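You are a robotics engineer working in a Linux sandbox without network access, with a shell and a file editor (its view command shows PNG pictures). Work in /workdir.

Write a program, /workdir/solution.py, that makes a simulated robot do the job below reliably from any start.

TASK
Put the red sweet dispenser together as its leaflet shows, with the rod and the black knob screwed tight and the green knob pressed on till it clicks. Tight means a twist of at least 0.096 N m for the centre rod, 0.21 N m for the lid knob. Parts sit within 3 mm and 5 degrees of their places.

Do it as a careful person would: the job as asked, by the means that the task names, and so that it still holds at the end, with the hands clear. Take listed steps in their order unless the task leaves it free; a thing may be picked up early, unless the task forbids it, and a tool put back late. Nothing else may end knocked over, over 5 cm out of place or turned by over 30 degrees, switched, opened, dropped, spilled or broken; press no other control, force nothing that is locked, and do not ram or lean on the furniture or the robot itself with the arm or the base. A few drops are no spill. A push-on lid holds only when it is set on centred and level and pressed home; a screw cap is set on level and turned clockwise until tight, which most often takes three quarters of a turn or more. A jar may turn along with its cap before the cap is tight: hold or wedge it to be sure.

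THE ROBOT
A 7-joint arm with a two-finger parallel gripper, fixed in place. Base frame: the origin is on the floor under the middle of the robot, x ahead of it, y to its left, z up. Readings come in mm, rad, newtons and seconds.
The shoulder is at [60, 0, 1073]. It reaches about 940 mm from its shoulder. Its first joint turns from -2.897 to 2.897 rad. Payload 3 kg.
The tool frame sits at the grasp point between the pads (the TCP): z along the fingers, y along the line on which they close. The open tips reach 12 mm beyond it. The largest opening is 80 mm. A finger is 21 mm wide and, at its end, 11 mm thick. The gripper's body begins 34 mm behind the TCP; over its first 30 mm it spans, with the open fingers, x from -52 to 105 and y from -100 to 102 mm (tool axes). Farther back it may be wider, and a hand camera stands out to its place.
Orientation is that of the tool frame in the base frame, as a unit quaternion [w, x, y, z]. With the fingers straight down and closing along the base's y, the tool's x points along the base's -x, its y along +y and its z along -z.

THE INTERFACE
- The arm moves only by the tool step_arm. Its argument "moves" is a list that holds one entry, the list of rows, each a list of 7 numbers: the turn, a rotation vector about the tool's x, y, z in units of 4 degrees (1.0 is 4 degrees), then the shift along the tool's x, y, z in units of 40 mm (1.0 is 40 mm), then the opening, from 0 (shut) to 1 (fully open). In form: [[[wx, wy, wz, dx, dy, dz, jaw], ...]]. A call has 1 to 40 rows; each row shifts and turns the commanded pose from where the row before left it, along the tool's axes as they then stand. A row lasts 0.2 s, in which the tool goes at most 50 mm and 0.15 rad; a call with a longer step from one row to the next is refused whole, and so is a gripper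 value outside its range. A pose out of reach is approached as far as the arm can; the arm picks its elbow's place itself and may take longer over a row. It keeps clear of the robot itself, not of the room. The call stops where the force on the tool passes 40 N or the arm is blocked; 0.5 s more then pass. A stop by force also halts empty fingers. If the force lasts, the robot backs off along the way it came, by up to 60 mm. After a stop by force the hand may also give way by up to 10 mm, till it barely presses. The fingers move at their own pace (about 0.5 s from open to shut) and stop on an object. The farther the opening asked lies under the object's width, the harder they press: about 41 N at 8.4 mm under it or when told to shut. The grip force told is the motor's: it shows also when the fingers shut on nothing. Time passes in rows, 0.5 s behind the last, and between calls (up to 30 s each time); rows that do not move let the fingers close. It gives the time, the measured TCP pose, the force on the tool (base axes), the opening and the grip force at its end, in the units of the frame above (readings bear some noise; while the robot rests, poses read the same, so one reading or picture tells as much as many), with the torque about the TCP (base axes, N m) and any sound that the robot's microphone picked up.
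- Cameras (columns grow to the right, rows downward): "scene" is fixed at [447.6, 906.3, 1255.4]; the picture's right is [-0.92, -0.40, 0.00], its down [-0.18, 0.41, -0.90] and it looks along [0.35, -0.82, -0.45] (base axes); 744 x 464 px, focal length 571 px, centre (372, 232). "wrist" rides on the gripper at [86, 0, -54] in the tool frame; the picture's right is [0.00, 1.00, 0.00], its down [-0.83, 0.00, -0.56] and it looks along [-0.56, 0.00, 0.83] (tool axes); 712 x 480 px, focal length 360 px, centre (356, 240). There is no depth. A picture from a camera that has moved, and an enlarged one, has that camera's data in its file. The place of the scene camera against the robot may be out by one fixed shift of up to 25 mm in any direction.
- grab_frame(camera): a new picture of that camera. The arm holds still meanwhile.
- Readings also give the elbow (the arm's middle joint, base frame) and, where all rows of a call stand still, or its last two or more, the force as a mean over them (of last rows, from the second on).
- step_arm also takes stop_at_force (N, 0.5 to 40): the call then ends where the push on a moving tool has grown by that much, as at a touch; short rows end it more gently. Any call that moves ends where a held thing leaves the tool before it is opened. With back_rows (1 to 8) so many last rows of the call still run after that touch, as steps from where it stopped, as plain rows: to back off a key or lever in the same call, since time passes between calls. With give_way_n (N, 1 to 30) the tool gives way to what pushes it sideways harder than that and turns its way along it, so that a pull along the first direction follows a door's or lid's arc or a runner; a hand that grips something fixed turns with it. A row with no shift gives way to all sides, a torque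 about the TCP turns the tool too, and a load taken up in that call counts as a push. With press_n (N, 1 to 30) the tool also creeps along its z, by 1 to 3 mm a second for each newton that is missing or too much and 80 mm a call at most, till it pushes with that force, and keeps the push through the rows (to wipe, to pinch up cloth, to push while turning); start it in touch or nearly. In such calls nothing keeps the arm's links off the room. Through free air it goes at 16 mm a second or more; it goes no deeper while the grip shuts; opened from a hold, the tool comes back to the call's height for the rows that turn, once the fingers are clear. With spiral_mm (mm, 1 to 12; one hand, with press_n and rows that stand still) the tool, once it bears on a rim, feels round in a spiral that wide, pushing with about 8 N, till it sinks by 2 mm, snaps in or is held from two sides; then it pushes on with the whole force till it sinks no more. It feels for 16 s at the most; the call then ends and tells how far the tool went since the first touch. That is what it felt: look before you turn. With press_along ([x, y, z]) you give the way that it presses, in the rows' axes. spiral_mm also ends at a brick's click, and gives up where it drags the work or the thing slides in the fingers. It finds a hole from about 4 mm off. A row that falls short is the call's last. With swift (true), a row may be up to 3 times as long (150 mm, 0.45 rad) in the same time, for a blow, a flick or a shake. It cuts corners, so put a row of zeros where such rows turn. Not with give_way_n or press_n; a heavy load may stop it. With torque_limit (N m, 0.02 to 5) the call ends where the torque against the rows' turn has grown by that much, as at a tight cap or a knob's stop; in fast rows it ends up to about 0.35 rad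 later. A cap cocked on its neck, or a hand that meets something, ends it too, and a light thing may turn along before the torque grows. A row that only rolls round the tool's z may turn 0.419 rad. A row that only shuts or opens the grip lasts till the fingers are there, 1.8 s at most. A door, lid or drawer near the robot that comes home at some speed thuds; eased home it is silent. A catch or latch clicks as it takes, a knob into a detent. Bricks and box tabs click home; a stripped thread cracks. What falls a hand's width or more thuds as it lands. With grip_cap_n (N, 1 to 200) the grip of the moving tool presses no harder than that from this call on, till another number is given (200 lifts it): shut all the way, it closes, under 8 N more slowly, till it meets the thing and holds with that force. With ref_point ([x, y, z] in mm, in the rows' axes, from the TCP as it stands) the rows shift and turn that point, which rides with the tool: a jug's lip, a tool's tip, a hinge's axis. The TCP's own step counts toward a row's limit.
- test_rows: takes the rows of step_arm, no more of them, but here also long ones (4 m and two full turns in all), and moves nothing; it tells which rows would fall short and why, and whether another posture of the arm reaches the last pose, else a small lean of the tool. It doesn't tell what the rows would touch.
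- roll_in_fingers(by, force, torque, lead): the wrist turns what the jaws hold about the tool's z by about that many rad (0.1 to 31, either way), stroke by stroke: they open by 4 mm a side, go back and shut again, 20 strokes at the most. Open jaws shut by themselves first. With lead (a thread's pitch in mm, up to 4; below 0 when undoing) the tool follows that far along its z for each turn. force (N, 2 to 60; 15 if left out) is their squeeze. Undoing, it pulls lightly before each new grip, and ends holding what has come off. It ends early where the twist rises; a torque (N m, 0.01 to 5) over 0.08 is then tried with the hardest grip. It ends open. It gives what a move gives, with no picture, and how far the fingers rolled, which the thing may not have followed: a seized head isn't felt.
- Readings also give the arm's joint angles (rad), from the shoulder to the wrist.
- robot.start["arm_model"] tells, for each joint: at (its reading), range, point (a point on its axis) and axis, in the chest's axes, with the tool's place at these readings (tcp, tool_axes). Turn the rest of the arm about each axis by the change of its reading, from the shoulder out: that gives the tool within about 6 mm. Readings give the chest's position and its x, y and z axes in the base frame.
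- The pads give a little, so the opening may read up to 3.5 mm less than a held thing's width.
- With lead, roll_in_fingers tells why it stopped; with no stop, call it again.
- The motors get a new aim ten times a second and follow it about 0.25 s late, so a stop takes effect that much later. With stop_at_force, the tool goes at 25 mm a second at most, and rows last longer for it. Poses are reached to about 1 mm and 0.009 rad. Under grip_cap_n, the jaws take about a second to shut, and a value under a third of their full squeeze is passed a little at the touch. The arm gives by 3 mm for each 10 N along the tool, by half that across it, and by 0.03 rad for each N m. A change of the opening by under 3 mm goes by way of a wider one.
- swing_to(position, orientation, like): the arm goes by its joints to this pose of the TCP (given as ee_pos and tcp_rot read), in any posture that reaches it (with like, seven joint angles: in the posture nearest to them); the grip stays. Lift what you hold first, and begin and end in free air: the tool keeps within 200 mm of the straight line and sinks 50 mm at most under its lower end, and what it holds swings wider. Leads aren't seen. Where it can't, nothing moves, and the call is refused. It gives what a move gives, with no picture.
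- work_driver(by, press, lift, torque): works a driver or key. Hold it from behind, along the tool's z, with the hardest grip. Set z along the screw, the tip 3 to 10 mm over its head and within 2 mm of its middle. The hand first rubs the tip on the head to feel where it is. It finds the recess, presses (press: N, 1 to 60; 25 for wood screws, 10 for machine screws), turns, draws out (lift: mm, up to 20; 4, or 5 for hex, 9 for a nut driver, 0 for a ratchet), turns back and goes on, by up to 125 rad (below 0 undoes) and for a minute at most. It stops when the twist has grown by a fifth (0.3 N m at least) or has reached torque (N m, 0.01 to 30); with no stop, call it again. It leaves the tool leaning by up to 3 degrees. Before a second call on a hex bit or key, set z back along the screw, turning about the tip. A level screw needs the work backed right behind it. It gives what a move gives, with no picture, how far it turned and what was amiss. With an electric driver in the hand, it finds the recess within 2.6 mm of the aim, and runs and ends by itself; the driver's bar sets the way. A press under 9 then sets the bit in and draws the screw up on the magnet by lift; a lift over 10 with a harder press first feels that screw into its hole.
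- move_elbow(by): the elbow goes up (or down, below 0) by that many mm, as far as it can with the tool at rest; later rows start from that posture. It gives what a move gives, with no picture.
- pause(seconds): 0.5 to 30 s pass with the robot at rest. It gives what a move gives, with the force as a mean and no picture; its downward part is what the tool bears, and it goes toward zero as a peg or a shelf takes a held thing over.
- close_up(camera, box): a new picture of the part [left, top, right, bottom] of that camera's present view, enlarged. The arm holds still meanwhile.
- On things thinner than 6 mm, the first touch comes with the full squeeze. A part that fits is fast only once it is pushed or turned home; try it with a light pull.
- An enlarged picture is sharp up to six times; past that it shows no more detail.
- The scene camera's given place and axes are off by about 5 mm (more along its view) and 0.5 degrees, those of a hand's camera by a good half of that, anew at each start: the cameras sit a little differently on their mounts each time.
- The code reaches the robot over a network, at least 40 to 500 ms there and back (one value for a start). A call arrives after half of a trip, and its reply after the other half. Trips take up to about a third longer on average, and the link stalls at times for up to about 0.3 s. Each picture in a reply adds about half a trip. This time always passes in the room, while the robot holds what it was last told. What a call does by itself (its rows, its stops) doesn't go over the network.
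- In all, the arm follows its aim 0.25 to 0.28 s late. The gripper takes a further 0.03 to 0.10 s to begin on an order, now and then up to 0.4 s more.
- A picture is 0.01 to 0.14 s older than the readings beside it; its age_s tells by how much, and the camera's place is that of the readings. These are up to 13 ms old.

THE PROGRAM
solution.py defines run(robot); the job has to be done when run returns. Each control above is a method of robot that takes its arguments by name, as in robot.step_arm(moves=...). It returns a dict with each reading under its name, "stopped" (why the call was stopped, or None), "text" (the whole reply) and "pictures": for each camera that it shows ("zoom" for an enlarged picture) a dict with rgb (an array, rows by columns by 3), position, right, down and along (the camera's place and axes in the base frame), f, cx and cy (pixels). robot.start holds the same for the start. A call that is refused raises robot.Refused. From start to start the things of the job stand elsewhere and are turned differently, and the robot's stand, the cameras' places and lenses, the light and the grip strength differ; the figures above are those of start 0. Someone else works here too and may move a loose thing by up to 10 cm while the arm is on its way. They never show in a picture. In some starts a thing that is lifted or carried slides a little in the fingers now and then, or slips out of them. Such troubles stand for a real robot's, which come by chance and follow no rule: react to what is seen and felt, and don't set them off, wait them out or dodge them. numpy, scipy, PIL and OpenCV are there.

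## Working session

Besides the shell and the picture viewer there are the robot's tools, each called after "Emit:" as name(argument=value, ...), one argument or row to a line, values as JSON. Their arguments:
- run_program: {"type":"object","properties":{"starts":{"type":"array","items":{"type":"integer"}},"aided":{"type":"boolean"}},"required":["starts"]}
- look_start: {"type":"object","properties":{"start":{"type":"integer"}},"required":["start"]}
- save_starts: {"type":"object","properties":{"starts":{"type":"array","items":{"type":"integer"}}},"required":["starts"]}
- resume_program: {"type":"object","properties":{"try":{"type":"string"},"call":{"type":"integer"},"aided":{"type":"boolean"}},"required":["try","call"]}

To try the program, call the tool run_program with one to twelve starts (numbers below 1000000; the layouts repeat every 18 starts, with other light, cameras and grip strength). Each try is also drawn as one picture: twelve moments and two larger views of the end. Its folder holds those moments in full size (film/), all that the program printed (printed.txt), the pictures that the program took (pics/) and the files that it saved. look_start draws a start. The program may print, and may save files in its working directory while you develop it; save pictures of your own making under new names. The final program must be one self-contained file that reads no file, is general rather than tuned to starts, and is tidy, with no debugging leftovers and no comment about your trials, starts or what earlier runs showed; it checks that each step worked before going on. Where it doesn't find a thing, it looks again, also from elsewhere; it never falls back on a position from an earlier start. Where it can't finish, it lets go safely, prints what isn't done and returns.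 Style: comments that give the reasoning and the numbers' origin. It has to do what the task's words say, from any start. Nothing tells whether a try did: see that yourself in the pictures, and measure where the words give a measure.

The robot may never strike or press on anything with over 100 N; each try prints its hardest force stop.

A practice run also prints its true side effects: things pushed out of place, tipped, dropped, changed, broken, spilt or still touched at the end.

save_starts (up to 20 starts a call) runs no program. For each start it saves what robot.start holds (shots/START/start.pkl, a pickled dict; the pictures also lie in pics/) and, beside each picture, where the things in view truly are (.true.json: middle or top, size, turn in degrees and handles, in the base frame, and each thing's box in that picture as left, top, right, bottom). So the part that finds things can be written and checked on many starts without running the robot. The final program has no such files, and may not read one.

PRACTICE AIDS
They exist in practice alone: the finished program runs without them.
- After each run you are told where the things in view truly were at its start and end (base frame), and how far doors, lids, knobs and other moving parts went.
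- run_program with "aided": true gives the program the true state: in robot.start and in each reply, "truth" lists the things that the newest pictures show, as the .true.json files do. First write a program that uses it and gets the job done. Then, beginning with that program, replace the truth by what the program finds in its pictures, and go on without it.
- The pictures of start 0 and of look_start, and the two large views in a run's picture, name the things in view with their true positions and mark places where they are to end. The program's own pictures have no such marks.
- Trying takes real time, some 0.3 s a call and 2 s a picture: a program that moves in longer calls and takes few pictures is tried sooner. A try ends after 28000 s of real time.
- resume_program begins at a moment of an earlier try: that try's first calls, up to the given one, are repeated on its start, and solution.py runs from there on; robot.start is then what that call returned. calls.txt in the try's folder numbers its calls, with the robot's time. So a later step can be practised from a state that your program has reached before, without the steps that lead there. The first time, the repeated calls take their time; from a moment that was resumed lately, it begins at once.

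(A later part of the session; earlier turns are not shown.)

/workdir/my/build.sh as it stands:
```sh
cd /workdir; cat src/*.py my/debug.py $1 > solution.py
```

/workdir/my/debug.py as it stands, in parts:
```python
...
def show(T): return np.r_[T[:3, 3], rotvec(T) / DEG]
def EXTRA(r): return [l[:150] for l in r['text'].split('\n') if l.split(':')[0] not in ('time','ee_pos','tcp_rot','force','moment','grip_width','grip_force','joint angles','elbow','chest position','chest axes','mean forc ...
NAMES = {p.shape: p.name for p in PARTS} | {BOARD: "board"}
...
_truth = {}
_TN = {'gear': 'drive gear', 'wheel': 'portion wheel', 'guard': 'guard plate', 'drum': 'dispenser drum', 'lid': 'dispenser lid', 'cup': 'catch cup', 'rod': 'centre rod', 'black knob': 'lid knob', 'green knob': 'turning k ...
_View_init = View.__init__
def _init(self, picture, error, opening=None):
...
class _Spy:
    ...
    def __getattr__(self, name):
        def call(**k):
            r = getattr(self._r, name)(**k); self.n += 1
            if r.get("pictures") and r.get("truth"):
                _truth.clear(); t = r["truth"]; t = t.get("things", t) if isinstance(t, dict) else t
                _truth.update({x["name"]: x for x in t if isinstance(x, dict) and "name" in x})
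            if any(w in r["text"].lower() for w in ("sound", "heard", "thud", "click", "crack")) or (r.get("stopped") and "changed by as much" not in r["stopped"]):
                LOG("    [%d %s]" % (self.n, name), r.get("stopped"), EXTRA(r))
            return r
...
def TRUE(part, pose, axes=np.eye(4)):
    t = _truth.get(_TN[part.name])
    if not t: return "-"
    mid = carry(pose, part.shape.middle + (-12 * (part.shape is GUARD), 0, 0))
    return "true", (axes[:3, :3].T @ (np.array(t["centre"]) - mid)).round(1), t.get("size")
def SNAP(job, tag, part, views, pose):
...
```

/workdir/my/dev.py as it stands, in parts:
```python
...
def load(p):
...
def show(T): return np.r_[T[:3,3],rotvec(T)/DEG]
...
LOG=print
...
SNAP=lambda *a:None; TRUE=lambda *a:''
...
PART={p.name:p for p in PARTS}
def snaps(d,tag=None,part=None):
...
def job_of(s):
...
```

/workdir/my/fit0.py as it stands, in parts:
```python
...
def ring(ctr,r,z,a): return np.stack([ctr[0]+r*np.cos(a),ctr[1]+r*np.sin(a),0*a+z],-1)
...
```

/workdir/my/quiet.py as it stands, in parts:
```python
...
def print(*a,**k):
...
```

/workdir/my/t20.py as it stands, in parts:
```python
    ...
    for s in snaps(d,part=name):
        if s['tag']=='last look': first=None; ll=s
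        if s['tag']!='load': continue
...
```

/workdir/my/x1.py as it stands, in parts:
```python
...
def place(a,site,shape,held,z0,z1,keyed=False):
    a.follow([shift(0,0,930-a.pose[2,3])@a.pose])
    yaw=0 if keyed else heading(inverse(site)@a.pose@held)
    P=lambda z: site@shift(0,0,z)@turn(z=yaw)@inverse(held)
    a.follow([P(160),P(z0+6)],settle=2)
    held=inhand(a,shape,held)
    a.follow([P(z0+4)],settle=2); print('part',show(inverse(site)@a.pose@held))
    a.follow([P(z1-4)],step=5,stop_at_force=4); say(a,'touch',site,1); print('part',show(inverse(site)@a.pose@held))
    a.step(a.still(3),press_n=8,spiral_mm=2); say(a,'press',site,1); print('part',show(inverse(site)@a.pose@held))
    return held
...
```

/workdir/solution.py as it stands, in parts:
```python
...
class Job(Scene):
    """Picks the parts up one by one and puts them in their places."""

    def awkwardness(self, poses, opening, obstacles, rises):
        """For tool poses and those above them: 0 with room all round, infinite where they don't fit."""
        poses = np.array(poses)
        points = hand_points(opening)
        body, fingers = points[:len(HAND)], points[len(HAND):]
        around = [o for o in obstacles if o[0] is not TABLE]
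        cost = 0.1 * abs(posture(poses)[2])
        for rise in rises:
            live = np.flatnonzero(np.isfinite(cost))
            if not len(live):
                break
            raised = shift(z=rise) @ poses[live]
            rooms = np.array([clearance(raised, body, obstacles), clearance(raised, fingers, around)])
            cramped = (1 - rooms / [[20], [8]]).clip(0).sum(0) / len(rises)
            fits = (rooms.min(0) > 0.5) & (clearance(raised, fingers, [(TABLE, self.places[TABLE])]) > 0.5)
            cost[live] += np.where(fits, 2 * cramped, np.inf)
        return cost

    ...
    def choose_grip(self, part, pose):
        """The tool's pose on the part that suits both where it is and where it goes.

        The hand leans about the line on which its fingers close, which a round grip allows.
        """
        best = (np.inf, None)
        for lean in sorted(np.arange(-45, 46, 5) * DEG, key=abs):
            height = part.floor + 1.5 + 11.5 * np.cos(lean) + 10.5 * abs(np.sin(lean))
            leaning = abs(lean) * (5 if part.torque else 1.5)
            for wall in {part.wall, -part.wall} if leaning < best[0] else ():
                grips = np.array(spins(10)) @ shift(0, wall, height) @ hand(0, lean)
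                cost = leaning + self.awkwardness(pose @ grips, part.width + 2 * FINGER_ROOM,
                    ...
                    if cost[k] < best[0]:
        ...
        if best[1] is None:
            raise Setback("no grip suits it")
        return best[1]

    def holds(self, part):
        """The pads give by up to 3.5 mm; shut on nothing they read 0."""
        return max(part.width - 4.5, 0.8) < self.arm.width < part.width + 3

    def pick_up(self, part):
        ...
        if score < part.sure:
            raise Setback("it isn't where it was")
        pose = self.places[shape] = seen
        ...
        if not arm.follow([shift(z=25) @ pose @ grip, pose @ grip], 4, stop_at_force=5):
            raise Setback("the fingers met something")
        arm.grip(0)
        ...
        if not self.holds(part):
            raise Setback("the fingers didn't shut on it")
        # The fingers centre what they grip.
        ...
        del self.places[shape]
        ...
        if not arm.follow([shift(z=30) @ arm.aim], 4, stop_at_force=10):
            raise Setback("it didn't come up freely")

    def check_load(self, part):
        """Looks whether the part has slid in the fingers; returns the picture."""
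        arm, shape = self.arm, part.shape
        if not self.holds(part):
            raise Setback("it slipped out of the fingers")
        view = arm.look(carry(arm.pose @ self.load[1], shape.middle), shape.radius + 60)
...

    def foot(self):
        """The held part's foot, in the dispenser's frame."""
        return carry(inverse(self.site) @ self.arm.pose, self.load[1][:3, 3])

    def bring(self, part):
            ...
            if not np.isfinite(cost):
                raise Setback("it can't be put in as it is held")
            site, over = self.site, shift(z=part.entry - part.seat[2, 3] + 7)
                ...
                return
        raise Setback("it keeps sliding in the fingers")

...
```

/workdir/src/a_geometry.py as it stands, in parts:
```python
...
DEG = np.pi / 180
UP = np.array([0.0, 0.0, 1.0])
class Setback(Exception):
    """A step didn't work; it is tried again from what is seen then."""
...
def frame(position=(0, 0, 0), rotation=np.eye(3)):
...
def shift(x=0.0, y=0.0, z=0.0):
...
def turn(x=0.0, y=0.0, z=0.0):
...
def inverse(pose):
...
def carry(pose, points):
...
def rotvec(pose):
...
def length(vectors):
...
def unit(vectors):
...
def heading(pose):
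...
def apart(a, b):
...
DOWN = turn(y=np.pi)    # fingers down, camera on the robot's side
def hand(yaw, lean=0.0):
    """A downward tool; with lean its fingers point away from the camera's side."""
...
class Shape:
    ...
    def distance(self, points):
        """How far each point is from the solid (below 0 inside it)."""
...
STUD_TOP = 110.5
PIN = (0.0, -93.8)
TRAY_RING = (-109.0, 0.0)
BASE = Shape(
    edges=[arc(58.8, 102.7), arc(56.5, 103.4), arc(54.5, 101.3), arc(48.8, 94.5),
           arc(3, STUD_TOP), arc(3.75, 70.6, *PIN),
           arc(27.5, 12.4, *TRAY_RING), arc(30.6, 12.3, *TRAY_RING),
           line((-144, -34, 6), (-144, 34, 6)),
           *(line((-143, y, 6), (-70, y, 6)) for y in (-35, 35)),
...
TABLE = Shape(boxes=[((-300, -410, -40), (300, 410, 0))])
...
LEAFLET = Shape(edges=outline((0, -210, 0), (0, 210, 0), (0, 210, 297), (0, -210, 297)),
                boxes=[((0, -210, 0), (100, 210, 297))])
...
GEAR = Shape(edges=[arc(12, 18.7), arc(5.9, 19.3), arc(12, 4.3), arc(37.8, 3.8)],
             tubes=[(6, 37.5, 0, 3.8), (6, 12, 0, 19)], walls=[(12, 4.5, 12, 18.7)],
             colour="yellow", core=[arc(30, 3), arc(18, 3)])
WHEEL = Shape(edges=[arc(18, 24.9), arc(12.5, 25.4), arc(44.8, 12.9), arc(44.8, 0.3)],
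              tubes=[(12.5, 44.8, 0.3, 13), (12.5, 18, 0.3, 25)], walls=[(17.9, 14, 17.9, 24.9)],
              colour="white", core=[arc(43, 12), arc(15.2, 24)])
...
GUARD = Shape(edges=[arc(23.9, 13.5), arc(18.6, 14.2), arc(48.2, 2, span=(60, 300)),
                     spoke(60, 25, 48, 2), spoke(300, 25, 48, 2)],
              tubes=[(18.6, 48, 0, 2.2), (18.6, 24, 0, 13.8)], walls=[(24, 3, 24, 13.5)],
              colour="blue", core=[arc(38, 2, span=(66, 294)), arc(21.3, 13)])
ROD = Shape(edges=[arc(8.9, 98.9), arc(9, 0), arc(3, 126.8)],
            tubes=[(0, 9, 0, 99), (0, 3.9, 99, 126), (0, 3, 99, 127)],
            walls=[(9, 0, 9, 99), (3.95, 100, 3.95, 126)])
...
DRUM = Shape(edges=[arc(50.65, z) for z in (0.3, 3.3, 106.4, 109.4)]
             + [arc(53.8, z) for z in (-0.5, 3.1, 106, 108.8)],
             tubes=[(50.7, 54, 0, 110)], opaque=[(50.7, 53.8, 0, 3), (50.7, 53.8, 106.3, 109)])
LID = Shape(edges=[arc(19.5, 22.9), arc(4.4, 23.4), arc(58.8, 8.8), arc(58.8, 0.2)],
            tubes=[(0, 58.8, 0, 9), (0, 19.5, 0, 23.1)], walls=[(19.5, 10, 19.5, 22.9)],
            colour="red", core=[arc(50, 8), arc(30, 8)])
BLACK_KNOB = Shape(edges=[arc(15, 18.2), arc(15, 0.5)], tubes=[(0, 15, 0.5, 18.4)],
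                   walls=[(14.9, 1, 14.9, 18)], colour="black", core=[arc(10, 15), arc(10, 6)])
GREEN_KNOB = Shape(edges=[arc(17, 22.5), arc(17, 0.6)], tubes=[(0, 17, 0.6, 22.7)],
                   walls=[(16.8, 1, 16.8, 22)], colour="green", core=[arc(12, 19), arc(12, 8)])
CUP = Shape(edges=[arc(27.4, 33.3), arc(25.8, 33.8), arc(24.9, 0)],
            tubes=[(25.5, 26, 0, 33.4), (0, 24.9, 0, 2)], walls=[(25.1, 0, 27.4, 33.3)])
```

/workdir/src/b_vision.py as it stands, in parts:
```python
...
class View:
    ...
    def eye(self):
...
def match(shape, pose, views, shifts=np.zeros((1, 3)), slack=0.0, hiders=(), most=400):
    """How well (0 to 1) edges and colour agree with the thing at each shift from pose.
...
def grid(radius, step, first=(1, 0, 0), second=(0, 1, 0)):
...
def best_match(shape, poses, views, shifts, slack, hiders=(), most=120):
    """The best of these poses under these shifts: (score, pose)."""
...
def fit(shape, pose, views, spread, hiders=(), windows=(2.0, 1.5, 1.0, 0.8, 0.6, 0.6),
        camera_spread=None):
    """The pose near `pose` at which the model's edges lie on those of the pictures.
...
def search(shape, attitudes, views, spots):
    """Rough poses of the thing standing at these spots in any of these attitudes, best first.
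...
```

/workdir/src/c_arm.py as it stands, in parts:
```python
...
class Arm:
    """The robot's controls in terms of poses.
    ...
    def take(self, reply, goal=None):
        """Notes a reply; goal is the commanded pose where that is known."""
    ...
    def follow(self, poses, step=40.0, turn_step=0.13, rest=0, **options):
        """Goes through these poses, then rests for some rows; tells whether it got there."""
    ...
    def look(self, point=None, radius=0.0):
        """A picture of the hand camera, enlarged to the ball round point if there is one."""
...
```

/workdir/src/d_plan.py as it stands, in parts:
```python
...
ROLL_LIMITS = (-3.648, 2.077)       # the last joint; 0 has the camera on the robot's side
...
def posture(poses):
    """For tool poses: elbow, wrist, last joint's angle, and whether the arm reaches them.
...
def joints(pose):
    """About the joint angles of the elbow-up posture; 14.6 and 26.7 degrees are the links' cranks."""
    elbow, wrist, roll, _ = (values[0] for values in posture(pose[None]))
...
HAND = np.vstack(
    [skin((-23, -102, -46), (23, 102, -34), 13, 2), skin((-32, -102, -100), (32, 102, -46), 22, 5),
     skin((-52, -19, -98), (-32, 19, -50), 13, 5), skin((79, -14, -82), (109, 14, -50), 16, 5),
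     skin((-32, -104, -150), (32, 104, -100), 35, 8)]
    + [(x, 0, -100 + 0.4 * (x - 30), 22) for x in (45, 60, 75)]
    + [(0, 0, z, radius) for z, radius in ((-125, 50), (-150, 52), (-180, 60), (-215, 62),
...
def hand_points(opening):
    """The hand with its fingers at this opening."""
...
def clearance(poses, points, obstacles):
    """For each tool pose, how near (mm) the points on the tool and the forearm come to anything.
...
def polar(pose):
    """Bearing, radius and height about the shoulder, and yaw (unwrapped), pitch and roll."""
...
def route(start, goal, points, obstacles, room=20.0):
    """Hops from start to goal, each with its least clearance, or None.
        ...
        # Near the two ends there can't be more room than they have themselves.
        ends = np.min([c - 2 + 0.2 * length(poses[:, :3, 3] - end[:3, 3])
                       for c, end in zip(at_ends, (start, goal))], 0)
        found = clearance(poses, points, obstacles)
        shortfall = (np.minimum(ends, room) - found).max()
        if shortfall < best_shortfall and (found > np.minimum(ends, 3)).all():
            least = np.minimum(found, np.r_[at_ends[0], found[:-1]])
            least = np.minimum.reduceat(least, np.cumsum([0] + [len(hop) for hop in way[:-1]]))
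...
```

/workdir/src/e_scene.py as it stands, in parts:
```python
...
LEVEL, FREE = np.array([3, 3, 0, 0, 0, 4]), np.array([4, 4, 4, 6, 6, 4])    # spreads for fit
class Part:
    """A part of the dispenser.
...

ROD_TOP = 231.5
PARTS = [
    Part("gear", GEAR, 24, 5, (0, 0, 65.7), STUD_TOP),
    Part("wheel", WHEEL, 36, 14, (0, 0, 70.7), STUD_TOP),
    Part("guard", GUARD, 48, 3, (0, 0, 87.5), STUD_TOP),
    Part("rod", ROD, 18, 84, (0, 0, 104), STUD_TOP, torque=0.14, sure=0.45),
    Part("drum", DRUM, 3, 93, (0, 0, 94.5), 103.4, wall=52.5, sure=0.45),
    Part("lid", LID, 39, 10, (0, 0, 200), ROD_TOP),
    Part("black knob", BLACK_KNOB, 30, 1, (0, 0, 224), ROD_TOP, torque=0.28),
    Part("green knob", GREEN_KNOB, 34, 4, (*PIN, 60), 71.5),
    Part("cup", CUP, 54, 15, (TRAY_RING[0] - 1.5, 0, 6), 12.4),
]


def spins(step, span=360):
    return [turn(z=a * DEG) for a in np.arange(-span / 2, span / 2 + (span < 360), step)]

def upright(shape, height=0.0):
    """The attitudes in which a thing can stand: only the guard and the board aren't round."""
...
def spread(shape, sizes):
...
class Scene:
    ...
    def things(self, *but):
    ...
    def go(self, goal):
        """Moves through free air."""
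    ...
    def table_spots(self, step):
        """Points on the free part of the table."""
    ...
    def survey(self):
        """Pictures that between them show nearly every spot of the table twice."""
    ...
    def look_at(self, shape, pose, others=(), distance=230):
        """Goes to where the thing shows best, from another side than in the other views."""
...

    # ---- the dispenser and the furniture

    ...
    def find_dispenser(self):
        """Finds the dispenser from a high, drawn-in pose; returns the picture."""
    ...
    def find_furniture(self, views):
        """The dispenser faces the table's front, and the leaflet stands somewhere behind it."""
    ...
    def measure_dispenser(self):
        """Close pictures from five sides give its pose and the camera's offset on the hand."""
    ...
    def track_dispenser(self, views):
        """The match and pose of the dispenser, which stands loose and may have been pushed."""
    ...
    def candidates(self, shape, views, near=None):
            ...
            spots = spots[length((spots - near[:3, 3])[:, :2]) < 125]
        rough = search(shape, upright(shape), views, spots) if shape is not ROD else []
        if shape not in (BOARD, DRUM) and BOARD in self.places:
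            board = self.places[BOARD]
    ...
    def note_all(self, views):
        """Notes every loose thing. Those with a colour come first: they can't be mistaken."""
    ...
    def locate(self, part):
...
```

```bash
cd /workdir && python3 - <<'E'
s=open('src/d_plan.py').read()
s=s.replace('''        ends = np.min([c - 2 + 0.2 * length(poses[:, :3, 3] - end[:3, 3])
                       for c, end in zip(at_ends, (start, goal))], 0)
        found = clearance(poses, points, obstacles)
        shortfall = (np.minimum(ends, room) - found).max()
        if shortfall < best_shortfall and (found > np.minimum(ends, 3)).all():
''','''        away = np.array([length(poses[:, :3, 3] - end[:3, 3]) for end in (start, goal)])
        wanted = np.minimum((at_ends[:, None] - 2 + 0.2 * away).min(0), room)
        needed = np.minimum((np.minimum(at_ends, 3)[:, None] - 4 + 0.04 * away).min(0), 3)
        found = clearance(poses, points, obstacles)
        shortfall = (wanted - found).max()
        if shortfall < best_shortfall and (found > needed).all():
''')
open('src/d_plan.py','w').write(s)

s=open('src/e_scene.py').read()
i=s.index('ROD_TOP = 231.5'); j=s.index('def spins(')
s=s[:i]+'''ROD_TOP = 231.5
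# Seats and entries were felt with the parts themselves. The torques are a third over what is asked.
PARTS = [
    Part("gear", GEAR, 24, 5, (0, 0, 66), STUD_TOP),
    Part("wheel", WHEEL, 36, 14, (0, 0, 71), STUD_TOP),
    Part("guard", GUARD, 48, 3, (0, 0, 87.5), STUD_TOP),
    Part("rod", ROD, 18, 84, (0, 0, 104), STUD_TOP, torque=0.14, sure=0.45),
    Part("drum", DRUM, 3, 94, (0, 0, 95.5), 104, wall=52.4, sure=0.45),
    Part("lid", LID, 39, 10, (0, 0, 200), ROD_TOP),
    Part("black knob", BLACK_KNOB, 30, 2, (0, 0, 224), ROD_TOP, torque=0.28, sure=0.5),
    Part("green knob", GREEN_KNOB, 34, 4, (*PIN, 60), 71.5, sure=0.5),
    Part("cup", CUP, 54, 15, (TRAY_RING[0] - 1.5, 0, 6), 12.4),
]


'''+s[j:]
s=s.replace('''        rough = search(shape, upright(shape), views, spots) if shape is not ROD else []
''','''        rough = search(shape, upright(shape), views, spots)
''')
open('src/e_scene.py','w').write(s)
E
cat > src/f_job.py <<'E'
# ---------------------------------------------------------------- the job

PITCH = 1.25        # both threads are M8
FINGER_ROOM = 9.0   # between each open finger and the part on the way down
HOVER = 50.0        # above the grip: the fingertips are then clear of the tallest stud
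GIVE = 0.3          # mm for each N along the tool, from the data sheet


def raised(tools, by):
    """Tool poses moved upward, but square to the closing line so that the fingers pass the part."""
    tools = np.array(tools)
    closing = tools[..., :3, 1]
    tools[..., :3, 3] += by * unit(UP - closing * closing[..., 2:])
    return tools


class Job(Scene):
    """Picks the parts up one by one and puts them in their places."""

    # ---- choosing grips

    def awkwardness(self, poses, opening, obstacles, rises, least=0.5):
        """For tool poses and those above them: 0 with room all round, infinite where they don't fit."""
        poses = np.array(poses)
        points = hand_points(opening)
        body, fingers = points[:len(HAND)], points[len(HAND):]
        around = [o for o in obstacles if o[0] is not TABLE]
        cost = 0.1 * abs(posture(poses)[2])
        for rise in rises:
            live = np.flatnonzero(np.isfinite(cost))
            if not len(live):
                break
            above = raised(poses[live], rise)
            rooms = np.array([clearance(above, body, obstacles), clearance(above, fingers, around),
                              clearance(above, fingers, [(TABLE, self.places[TABLE])])])
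            cramped = (1 - rooms[:2] / [[20], [8]]).clip(0).sum(0) / len(rises)
            cost[live] += np.where(rooms.min(0) > least, 2 * cramped, np.inf)
        return cost

    def best_seating(self, part, grip, least=0.5):
        """(cost, pose, room for a clockwise stroke) of the part's best turn in its seat."""
        seats = [self.site @ part.seat @ s for s in ([np.eye(4)] if part.shape is GUARD else spins(10))]
        cost = self.awkwardness(np.array(seats) @ grip, part.width + 8, self.things(part.shape),
                                (0, part.entry - part.seat[2, 3] + 8, HOVER, HOVER + 25), least)
        strokes = np.cumprod([np.roll(np.isfinite(cost), k) for k in range(1, 31)], 0).sum(0) * 10 * DEG
        if part.torque:
            # A screw may be let go only once it has caught, so its first stroke should be long.
            cost = np.where(strokes > 2, cost + 0.5 * (300 * DEG - strokes), np.inf)
        return cost.min(), seats[cost.argmin()], strokes[cost.argmin()]

    def best_parking(self, part, grip):
        """(cost, pose) for standing the part on a free spot of the table near the dispenser."""
        shape, spots = part.shape, self.table_spots(40)
        room = np.min([other.distance(carry(inverse(place), spots + 5 * UP))
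                       for other, place in self.things(TABLE, shape)], 0) - shape.hull[:, 0].max()
        inside = (abs(carry(inverse(self.places[TABLE]), spots)[:, :2]) < TABLE.boxes[0, 1, :2] - 90).all(1)
        merit = np.where(inside & (room > 10), room.clip(max=60) - 0.1 * length(spots - self.site[:3, 3]), -1e3)
        stands = [shift(*spots[k]) @ s for k in np.argsort(-merit)[:8] for s in spins(20)]
        cost = self.awkwardness(np.array(stands) @ grip, part.width + 8, self.things(shape), (0, HOVER))
        return cost.min(), stands[cost.argmin()]

    def choose_grip(self, part, pose):
        """The tool's pose on the part that suits both where it is and where it goes.

        The hand leans about the line on which its fingers close, which a round
        grip allows. Where no grip leads to the seat, one that leads to a better
        place on the table will do.
        """
        for ending in (self.best_seating, self.best_parking):
            best = (np.inf, None)
            for lean in sorted(np.arange(-45, 46, 5) * DEG, key=abs):
                height = part.floor + 1.5 + 11.5 * np.cos(lean) + 10.5 * abs(np.sin(lean))
                leaning = abs(lean) * (5 if part.torque else 1.5)
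                for wall in {part.wall, -part.wall} if leaning < best[0] else ():
                    grips = np.array(spins(10)) @ shift(0, wall, height) @ hand(0, lean)
                    cost = leaning + self.awkwardness(pose @ grips, part.width + 2 * FINGER_ROOM,
                                                      self.things(part.shape), (0, 20, HOVER))
                    for k in np.argsort(cost)[:len(cost) if part.shape is GUARD else 1]:
                        if cost[k] < best[0]:
                            total = cost[k] + ending(part, grips[k])[0]
                            best = min(best, (total, grips[k]), key=lambda b: b[0])
            LOG("grip", ending.__name__, round(best[0], 2), best[1] is not None and polar(pose @ best[1]) / (DEG, 1, 1, DEG, DEG, DEG))
            if best[1] is not None:
                return best[1]
        raise Setback("no grip suits it")

    # ---- holding

    def holds(self, part):
        """The pads give by up to 3.5 mm; shut on nothing they read 0."""
        return max(part.width - 4.5, 0.8) < self.arm.width < part.width + 3

    def pick_up(self, part):
        arm, shape = self.arm, part.shape
        pose = self.places[shape]
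        grip = self.choose_grip(part, pose)
        self.go(raised(pose @ grip, HOVER))
        # A last look, in case it was moved while the arm was on its way.
        views = [arm.look(carry(pose, shape.middle), shape.radius + 15)]
        hiders = self.hiders(shape)
        seen = best_match(shape, [pose], views, grid(6, 0.5), 0.5, hiders)[1]
        seen = fit(shape, seen, views, spread(shape, LEVEL / 2), hiders, (1, 0.8, 0.6, 0.6))
        score = match(shape, seen, views, slack=0.6, hiders=hiders)[0]
        SNAP(self, "last look", part, views, seen)
        LOG("last look", round(score, 2), show(inverse(pose) @ seen)[[0, 1, 5]], TRUE(part, seen))
        if score < part.sure:
            raise Setback("it isn't where it was")
        pose = self.places[shape] = seen
        arm.grip(part.width + 2 * FINGER_ROOM)
        arm.follow([raised(pose @ grip, 25), pose @ grip], 4, stop_at_force=5)
        if apart(arm.pose, pose @ grip) > 3:
            LOG("  met", show(inverse(pose @ grip) @ arm.pose), arm.force)
            raise Setback("the fingers met something")
        arm.grip(0)
        LOG("gripped", arm.width, arm.reply["grip_force"], arm.force, show(inverse(pose @ grip) @ arm.pose))
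        if not self.holds(part):
            raise Setback("the fingers didn't shut on it")
        # The fingers centre what they grip.
        held = inverse(arm.pose) @ pose
        self.load = (shape, shift(y=-carry(held, grip[:3, 3])[1]) @ held)
        del self.places[shape]
        self.check_load(part)
        if not arm.follow([shift(z=40) @ arm.aim], 5, stop_at_force=10):
            raise Setback("it didn't come up freely")

    def check_load(self, part):
        """Looks whether the part has slid in the fingers; returns the picture."""
        arm, shape = self.arm, part.shape
        if not self.holds(part):
            raise Setback("it slipped out of the fingers")
        view = arm.look(carry(arm.pose @ self.load[1], shape.middle), shape.radius + 60)

        def refined(pose):
            pose = fit(shape, pose, [view], spread(shape, FREE / 2), windows=(1.5, 1.2, 1, 0.8, 0.6, 0.6))
            return match(shape, pose, [view], slack=0.4)[0], pose

        pose = arm.pose @ self.load[1]
        SNAP(self, "load", part, [view], pose)
        before, near = match(shape, pose, [view], slack=0.4)[0], refined(pose)
        # Between two pads it mainly shifts along them and pivots.
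        pivots = [arm.pose @ turn(y=a * DEG) @ self.load[1] for a in range(-30, 31, 2)]
        shifts = grid(14, 1, arm.pose[:3, 0], arm.pose[:3, 2])
        far = refined(refined(best_match(shape, pivots, [view], shifts, 0.6)[1])[1])
        score, seen = far if far[0] > near[0] + 0.08 else near
        LOG("  in hand %.2f %.2f %.2f" % (before, near[0], far[0]), show(inverse(arm.pose) @ seen @ inverse(self.load[1])).round(1), TRUE(part, seen, arm.pose), "SLID" * int(score > before + 0.12))
        if score > before + 0.12:
            self.load = (shape, inverse(arm.pose) @ seen)
        return view

    def let_go(self, part):
        """Opens just enough for the narrow well, and draws the hand up."""
        arm = self.arm
        if arm.jaw == 0:
            arm.grip(part.width + 8)
        self.load = None
        arm.follow([raised(arm.aim, HOVER)], 5, stop_at_force=8)
        arm.grip(80)

    def set_down(self, part):
        """Stands the held part on the table, to be gripped anew."""
        arm = self.arm
        self.check_load(part)
        grip = inverse(self.load[1])
        cost, stand = self.best_parking(part, grip)
        if not np.isfinite(cost):
            raise Setback("there is no place to put it down")
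        self.go(shift(z=25) @ stand @ grip)
        arm.follow([shift(z=5) @ stand @ grip], 4, stop_at_force=4)
        arm.follow([shift(z=-8) @ arm.aim], 1, stop_at_force=3)
        self.places[part.shape] = stand
        self.let_go(part)

    # ---- putting in

    def foot(self):
        """The held part's foot, in the dispenser's frame."""
        return carry(inverse(self.site) @ self.arm.pose, self.load[1][:3, 3])

    def move(self, part, poses, *steps, **options):
        """Follows poses with the part in the hand; tells whether nothing stopped it."""
        whole = self.arm.follow(poses, *steps, **options)
        if not self.holds(part):
            raise Setback("it slipped out of the fingers")
        return whole

    def bring(self, part):
        """Holds the part just over its seat, level and centred; returns the room for a stroke."""
        for _ in range(5):
            held, site = self.load[1], self.site
            # The hand's model has margins of 2 mm and more, which a slide may use up.
            cost, seat, stroke = self.best_seating(part, inverse(held), least=-1.5)
            if not np.isfinite(cost):
                raise Setback("it can't be put in as it is held")
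            self.go(shift(z=part.entry - part.seat[2, 3] + 10) @ seat @ inverse(held))
            score, seen = self.track_dispenser([self.check_load(part)])
            if score > 0.5 and apart(site, seen) > 1.5:
                self.places[BASE] = seen
            if self.load[1] is held and self.site is site:
                return stroke
        raise Setback("it keeps sliding in the fingers")

    def centre(self, part, place):
        """Brings the foot over this place, 2 mm above the entry.

        Only by shifts: a turn, however small, would leave the hand up to half a degree off.
        """
        for height in (4, 3, 2):
            miss = np.r_[place, part.entry + height] - self.foot()
            self.move(part, [shift(*self.site[:3, :3] @ miss) @ self.arm.aim], 2, stop_at_force=5)
            LOG("  centred", self.foot())

    def lower(self, part, height, step, force):
        """Lowers the foot to this height, or till it bears on something; returns its height."""
        self.move(part, [shift(z=height - self.foot()[2]) @ self.arm.aim], step, stop_at_force=force)
        LOG("  lowered", self.foot(), self.arm.force, bool(self.arm.reply["stopped"]))
        return self.foot()[2]

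    def press(self, part, force, rows, **options):
        """Pushes straight down, however the hand leans; returns the foot's height."""
        self.move(part, [self.arm.aim], rest=rows, press_n=force,
                  press_along=(-self.arm.aim[2, :3]).tolist(), **options)
        LOG("  press", force, options, self.foot(), self.arm.force, self.arm.reply["moment"], self.arm.reply["stopped"], EXTRA(self.arm.reply))
        return self.foot()[2]

    def ease(self, part):
        """Takes the push off."""
        self.move(part, [shift(z=GIVE * max(self.arm.force[2], 0)) @ self.arm.aim], 1)

    def find_snag(self, part):
        """Lifts the part off what it bears on; returns the level direction from its axis to that.

        The place follows from how the force and the torque on the tool change.
        """
        arm = self.arm
        self.press(part, 3.5, 6)
        tool, foot = arm.pose[:3, 3], carry(arm.pose, self.load[1][:3, 3])
        force, moment = arm.force, np.array(arm.reply["moment"])
        self.move(part, [shift(z=4) @ arm.aim], 2, rest=3)
        force, moment = force - arm.force, 1000 * (moment - arm.reply["moment"])
        snag = tool + np.cross(force, moment) / max(force @ force, 1)
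        snag += force * (foot - snag)[2] / max(force[2], 1)
        LOG("  snag", force, (self.site[:3, :3].T @ (snag - foot)).round(), self.foot())
        return unit((self.site[:3, :3].T @ (snag - foot))[:2])

    def is_down(self, part):
        return self.foot()[2] < part.seat[2, 3] + 1.8

    def slide_on(self, part):
        """For the parts that chamfers guide over the post, the rod or into the ring."""
        depth = part.seat[2, 3]
        self.centre(part, part.seat[:2, 3])
        self.lower(part, depth - 2, 1.5, 5)
        for options in ({}, {}, {"spiral_mm": 3}):
            if part.shape is GUARD and self.foot()[2] < depth + 5:
                self.clear_keys(part)
            if not self.is_down(part):
                self.press(part, 8, 12, **options)
        return self.is_down(part)

    def clear_keys(self, part):
        """Two keys, 3 mm high, leave the guard 4 degrees each way: it is turned off the one it is on."""
        for _ in range(4):
            if not self.is_down(part):
                side = np.sign(self.find_snag(part)[1])
                axis = shift(*carry(self.arm.pose, self.load[1][:3, 3]))
                self.move(part, [axis @ turn(z=side * 4 * DEG) @ inverse(axis) @ self.arm.aim], 2, 0.02)
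                self.lower(part, part.seat[2, 3] - 2, 0.8, 4)

    def sink_drum(self, part):
        """Its recess has half a mm of play and no chamfer: it is moved away from where it snags."""
        place, depth = part.seat[:2, 3], part.seat[2, 3]
        for _ in range(8):
            self.centre(part, place)
            if self.lower(part, depth - 2, 0.6, 3) < depth + 4:
                if not self.is_down(part):
                    self.press(part, 6, 8)
                return self.is_down(part)
            place = self.foot()[:2]
            place = place - 0.7 * self.find_snag(part)
        return False

    def snap_on(self, part):
        """Presses till the click and no harder, since a hard push also pries it sideways."""
        arm = self.arm
        arm.heard = ""
        self.centre(part, part.seat[:2, 3])
        self.lower(part, part.seat[2, 3] - 3, 0.8, 5)
        for force, options in [(8, {}), (12, {"spiral_mm": 3}), (20, {})]:
            if "snap" not in arm.heard:
                self.press(part, force, 8, **options)
        return "snap" in arm.heard

    def start_thread(self, part, stroke):
        """Turns the part onto its stud in one stroke, then tries it with a light pull."""
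        arm = self.arm
        self.centre(part, part.seat[:2, 3])
        self.lower(part, part.entry - 4, 0.8, 4)
        self.press(part, 4, 6)
        axis = shift(*carry(arm.pose, self.load[1][:3, 3]))
        stroke = min(stroke, ROLL_LIMITS[1] - 0.3 - arm.reply["joint angles"][6])
        turned = [axis @ shift(z=-PITCH * a / 2 / np.pi) @ turn(z=-a) @ inverse(axis) @ arm.aim
                  for a in np.linspace(0, stroke, 38)[1:]]
        self.move(part, turned, turn_step=0.145, press_n=4, press_along=(-arm.aim[2, :3]).tolist())
        LOG("  stroke", stroke, self.foot(), arm.force, arm.reply["stopped"], arm.reply["moment"])
        self.ease(part)
        start = arm.aim
        fast = not self.move(part, [shift(z=5) @ start], 0.4, stop_at_force=3)
        LOG("  pull", self.foot(), arm.force, fast)
        if fast:
            self.move(part, [start], 1)
        return fast

    def tighten(self, part):
        """Rolls the started part in the upright hand till the twist is reached."""
        arm = self.arm
        axis = carry(inverse(self.site) @ arm.pose, self.load[1][:3, 3])
        arm.grip(part.width + 12)
        self.load = None
        arm.follow([self.site @ shift(*axis + (part.floor + 13) * UP)
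                    @ hand(heading(inverse(self.site) @ arm.aim @ DOWN))], 2)
        for _ in range(6):
            arm.take(arm.robot.roll_in_fingers(by=31, force=15, torque=part.torque, lead=PITCH))
            arm.jaw = arm.width / 80
            LOG("  roll", show(inverse(self.site) @ arm.pose @ DOWN), arm.reply["stopped"], EXTRA(arm.reply), arm.reply["time"])
            if "rose to the torque" in (arm.reply["stopped"] or ""):
                return
        raise Setback("it doesn't get tight")

    def insert(self, part):
        """Puts the held part in, lifting it off and looking anew where it doesn't go."""
        for _ in range(3):
            stroke = self.bring(part)
            if part.torque:
                if self.start_thread(part, stroke):
                    return self.tighten(part)
            elif {DRUM: self.sink_drum, GREEN_KNOB: self.snap_on}.get(part.shape, self.slide_on)(part):
                return self.ease(part)
            LOG("  AGAIN")
            self.move(part, [shift(z=part.entry + 10 - self.foot()[2]) @ self.arm.aim], 3, stop_at_force=6)
            self.check_load(part)
        raise Setback("it doesn't go in")

    def is_seated(self, part):
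        """Looks whether the part sits within 2.5 mm and 4 degrees, if need be from a second side."""
        shape, views = part.shape, []
        self.places[shape] = self.site @ part.seat
        for _ in range(2):
            if views:
                self.look_at(shape, self.places[shape], views)
            views.append(self.arm.look())
            score, site = self.track_dispenser(views)
            if score > 0.5:
                self.places[BASE] = site
            seat, hiders = self.site @ part.seat, self.hiders(shape)
            SNAP(self, "seated", part, views, seat)
            pose = fit(shape, seat, views, spread(shape, FREE / 2), hiders, (3, 2, 1.5, 1, 0.8, 0.6))
            score = match(shape, pose, views, slack=0.7, hiders=hiders)[0]
            LOG("seated", part.name, round(score, 2), show(inverse(seat) @ pose), TRUE(part, pose), self.arm.reply["time"])
            if score > part.sure and apart(pose, seat) < 2.5 and length(rotvec(inverse(seat) @ pose)) < 4.5 * DEG:
                del self.places[shape]
                return True
        return False

    def recover(self, part):
        """Brings the hand back to free air, empty."""
        arm = self.arm
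        if self.load and self.holds(part):
            return self.set_down(part)
        if self.load:
            self.places[part.shape] = shift(*(arm.pose @ self.load[1])[:2, 3], self.site[2, 3])
        self.load = None
        arm.grip(arm.width + 10)
        self.let_go(part)

    def put_in(self, part):
        for attempt in range(4):
            try:
                if attempt:
                    self.recover(part)
                self.locate(part)
                self.pick_up(part)
                self.insert(part)
                self.let_go(part)
                if self.is_seated(part):
                    return self.fitted.append(part)
                raise Setback("it isn't in its place")
            except Setback as setback:
                LOG("SETBACK", part.name, setback, self.arm.width, show(inverse(self.site) @ self.arm.pose)[:3], self.arm.reply["time"])
                trouble = setback
        raise trouble

    def work(self):
        self.arm.grip(80)
        first = self.find_dispenser()
        self.find_furniture([first])
        self.measure_dispenser()
        views = [first] + self.survey()
        self.find_furniture(views)
        LOG("furniture", show(inverse(self.site) @ self.places[TABLE]), LEAFLET in self.places and show(inverse(self.site) @ self.places[LEAFLET]))
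        self.note_all(views)
        for part in PARTS:
            self.put_in(part)


def run(robot):
    job = Job(Arm(robot))
    try:
        job.work()
    except Setback as trouble:
        print("Not done:", ", ".join(p.name for p in PARTS if p not in job.fitted), "-", trouble)
    else:
        print("The dispenser is put together.")
E
python3 - <<'E'
s=open('/workdir/my/debug.py').read()
s=s.replace('''    return "true", (axes[:3, :3].T @ (np.array(t["centre"]) - mid)).round(1), t.get("size")''','''    return "true" + str((axes[:3, :3].T @ (np.array(t["centre"]) - mid)).round(1)) + (" tilt %s" % t["tilt"] if t.get("tilt") else "")''')
s=s.replace("mid = carry(pose, part.shape.middle + (-12 * (part.shape is GUARD), 0, 0))","mid = carry(pose, (-12 * (part.shape is GUARD), 0, _H[part.name] / 2))")
s=s.replace("_View_init =","_H = {'gear': 20, 'wheel': 26, 'guard': 15, 'drum': 110, 'lid': 24, 'cup': 34, 'rod': 127.5, 'black knob': 20, 'green knob': 24}\n_View_init =",1)
s=s.replace('''            if r.get("pictures") and r.get("truth"):''','''            if name == "step_arm" and "press_n" in k and not _truth.get("_said"): LOG("keys", list(r)); _truth["_said"] = 1
            if r.get("pictures") and r.get("truth"):''').replace("_truth.clear(); t =","_s = _truth.get('_said'); _truth.clear(); _truth['_said'] = _s; t =")
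s=s.replace("'stops so far')","'stops so far','elbow')")
open('/workdir/my/debug.py','w').write(s)
E
sh my/build.sh; python3 -c "import solution"; rm -f log.txt snaps.pkl
cat > my/t22.py <<'E'
exec(open('/workdir/my/dev.py').read())
import time
for d in sys.argv[1:]:
  for s in snaps(d,'inspect'):
    J=job_of(s); part=PART[s['part']]; J.arm.width=80; J.arm.jaw=1; t=time.time()
    try: g=J.choose_grip(part,s['pose'])
    except Setback as e: print(part.name,e); continue
    c,seat,st=J.best_seating(part,g); c2,stand=J.best_parking(part,g)
    w=route(J.arm.aim,raised(s['pose']@g,HOVER),hand_points(80),J.things())
    print('   ',part.name,round(c,2),round(st,1),round(c2,2),show(inverse(J.site)@stand)[:2],w and [(len(p),round(r)) for p,r in w],round(time.time()-t,1))
E
timeout 500 python3 -u my/t22.py runs/013_start1 runs/013_start4
```

```text
grip best_seating 0.41 [-22.09 573.9  758.49   2.09   0.     0.  ]
    gear 0.41 1.7 0.0 [ -33.78 -258.03] [(4, 72), (4, 46)] 1.4
grip best_seating 0.02 [ 37.88 640.8  767.49   2.12  -0.     0.  ]
    wheel 0.02 1.7 0.0 [ -33.56 -257.97] [(8, 46)] 0.4
grip best_seating 0.31 [ 29.15 479.05 756.49  -0.83  -0.     0.  ]
    guard 0.3 5.2 0.01 [-113.08  262.26] [(4, 95), (4, 44)] 2.1
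grip best_seating 0.5 [-20.13 696.   849.49   0.13   0.     0.  ]
    rod 0.5 4.9 0.0 [-113.36  102.11] [(4, 45), (4, 37)] 0.7
grip best_seating 0.71 [ 22.3  817.9  849.13 -42.3  -10.     0.  ]
    drum 0.37 1.4 0.01 [127.02 301.48] [(6, 51)] 1.9
grip best_seating 0.04 [ 20.6  633.34 763.49  19.4    0.     0.  ]
    lid 0.01 1.7 0.01 [-73.17 181.8 ] [(2, 25), (9, 46), (4, 33), (4, 30)] 0.6
grip best_seating 2.23 [-27.07 726.14 756.36 117.07   5.    -0.  ]
    black knob 0.59 5.1 0.01 [  7.41 181.87] [(6, 35), (6, 16)] 1.2
grip best_seating 2.24 [-27.08 726.2  756.36 117.09   5.     0.  ]
    black knob 0.59 5.1 0.01 [  7.41 181.87] [(5, 33), (9, 41), (9, 42), (5, 46), (5, 16)] 1.3
grip best_seating 2.66 [-28.94 668.47 757.06 -51.36 -25.76   0.7 ]
    green knob 1.47 0.2 0.0 [-112.64  141.61] [(9, 43), (5, 25)] 1.2
grip best_seating 0.55 [  8.51 572.22 757.88  81.5   -0.     0.  ]
    gear 0.4 1.7 0.02 [ -83.91 -244.37] [(10, 59), (10, 38)] 1.2
grip best_seating 0.02 [ 60.97 456.18 766.88  -0.97  -0.     0.  ]
    wheel 0.02 1.7 0.0 [-83.45 264.93] [(9, 47)] 0.4
grip best_seating 0.55 [ 39.53 435.11 757.53 -51.53 -10.    -0.  ]
    guard 0.11 5.2 0.0 [-111.75  179.99] [(7, 28)] 0.8
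grip best_seating 0.19 [ 48.24 452.22 755.88 -60.75  -0.     0.  ]
    guard 0.08 5.2 0.0 [-111.75  179.99] [(9, 53), (9, 28)] 0.8
grip best_seating 0.42 [  8.98 729.96 848.88   1.02  -0.     0.  ]
    rod 0.41 5.1 0.0 [-111.98  179.86] [(12, 37)] 0.4
grip best_seating 0.42 [ 64.16 616.29 846.88  -4.16   0.     0.  ]
    drum 0.42 1.9 0.0 [-82.88 207.4 ] [(9, 50)] 2.5
grip best_seating 0.16 [ 43.73 576.9  763.75  16.27   5.     0.  ]
    lid 0.0 1.7 0.01 [-54.5  235.58] [(2, 43), (11, 30), (7, 33)] 0.8
grip best_seating 1.13 [  5.56 482.25 752.29  14.42   4.3   -0.22]
    black knob 0.59 5.1 0.02 [ 86.54 150.63] [(4, 23), (4, 18)] 1.2
grip best_seating 0.64 [  5.59 480.15 754.88  14.41  -0.     0.  ]
    black knob 0.61 5.1 0.04 [-111.54  122.96] [(10, 20)] 0.7
grip best_seating 2.85 [  2.23 808.37 760.24 -42.23 -25.    -0.  ]
    green knob 1.5 0.2 0.27 [  1.77 179.18] [(9, 20)] 1.0
grip best_seating 0.7 [ -5.6  648.01 770.78  -4.4  -20.     0.  ]
    cup 0.16 0.2 0.0 [-53.62 178.92] [(5, 64), (5, 36)] 1.1
```

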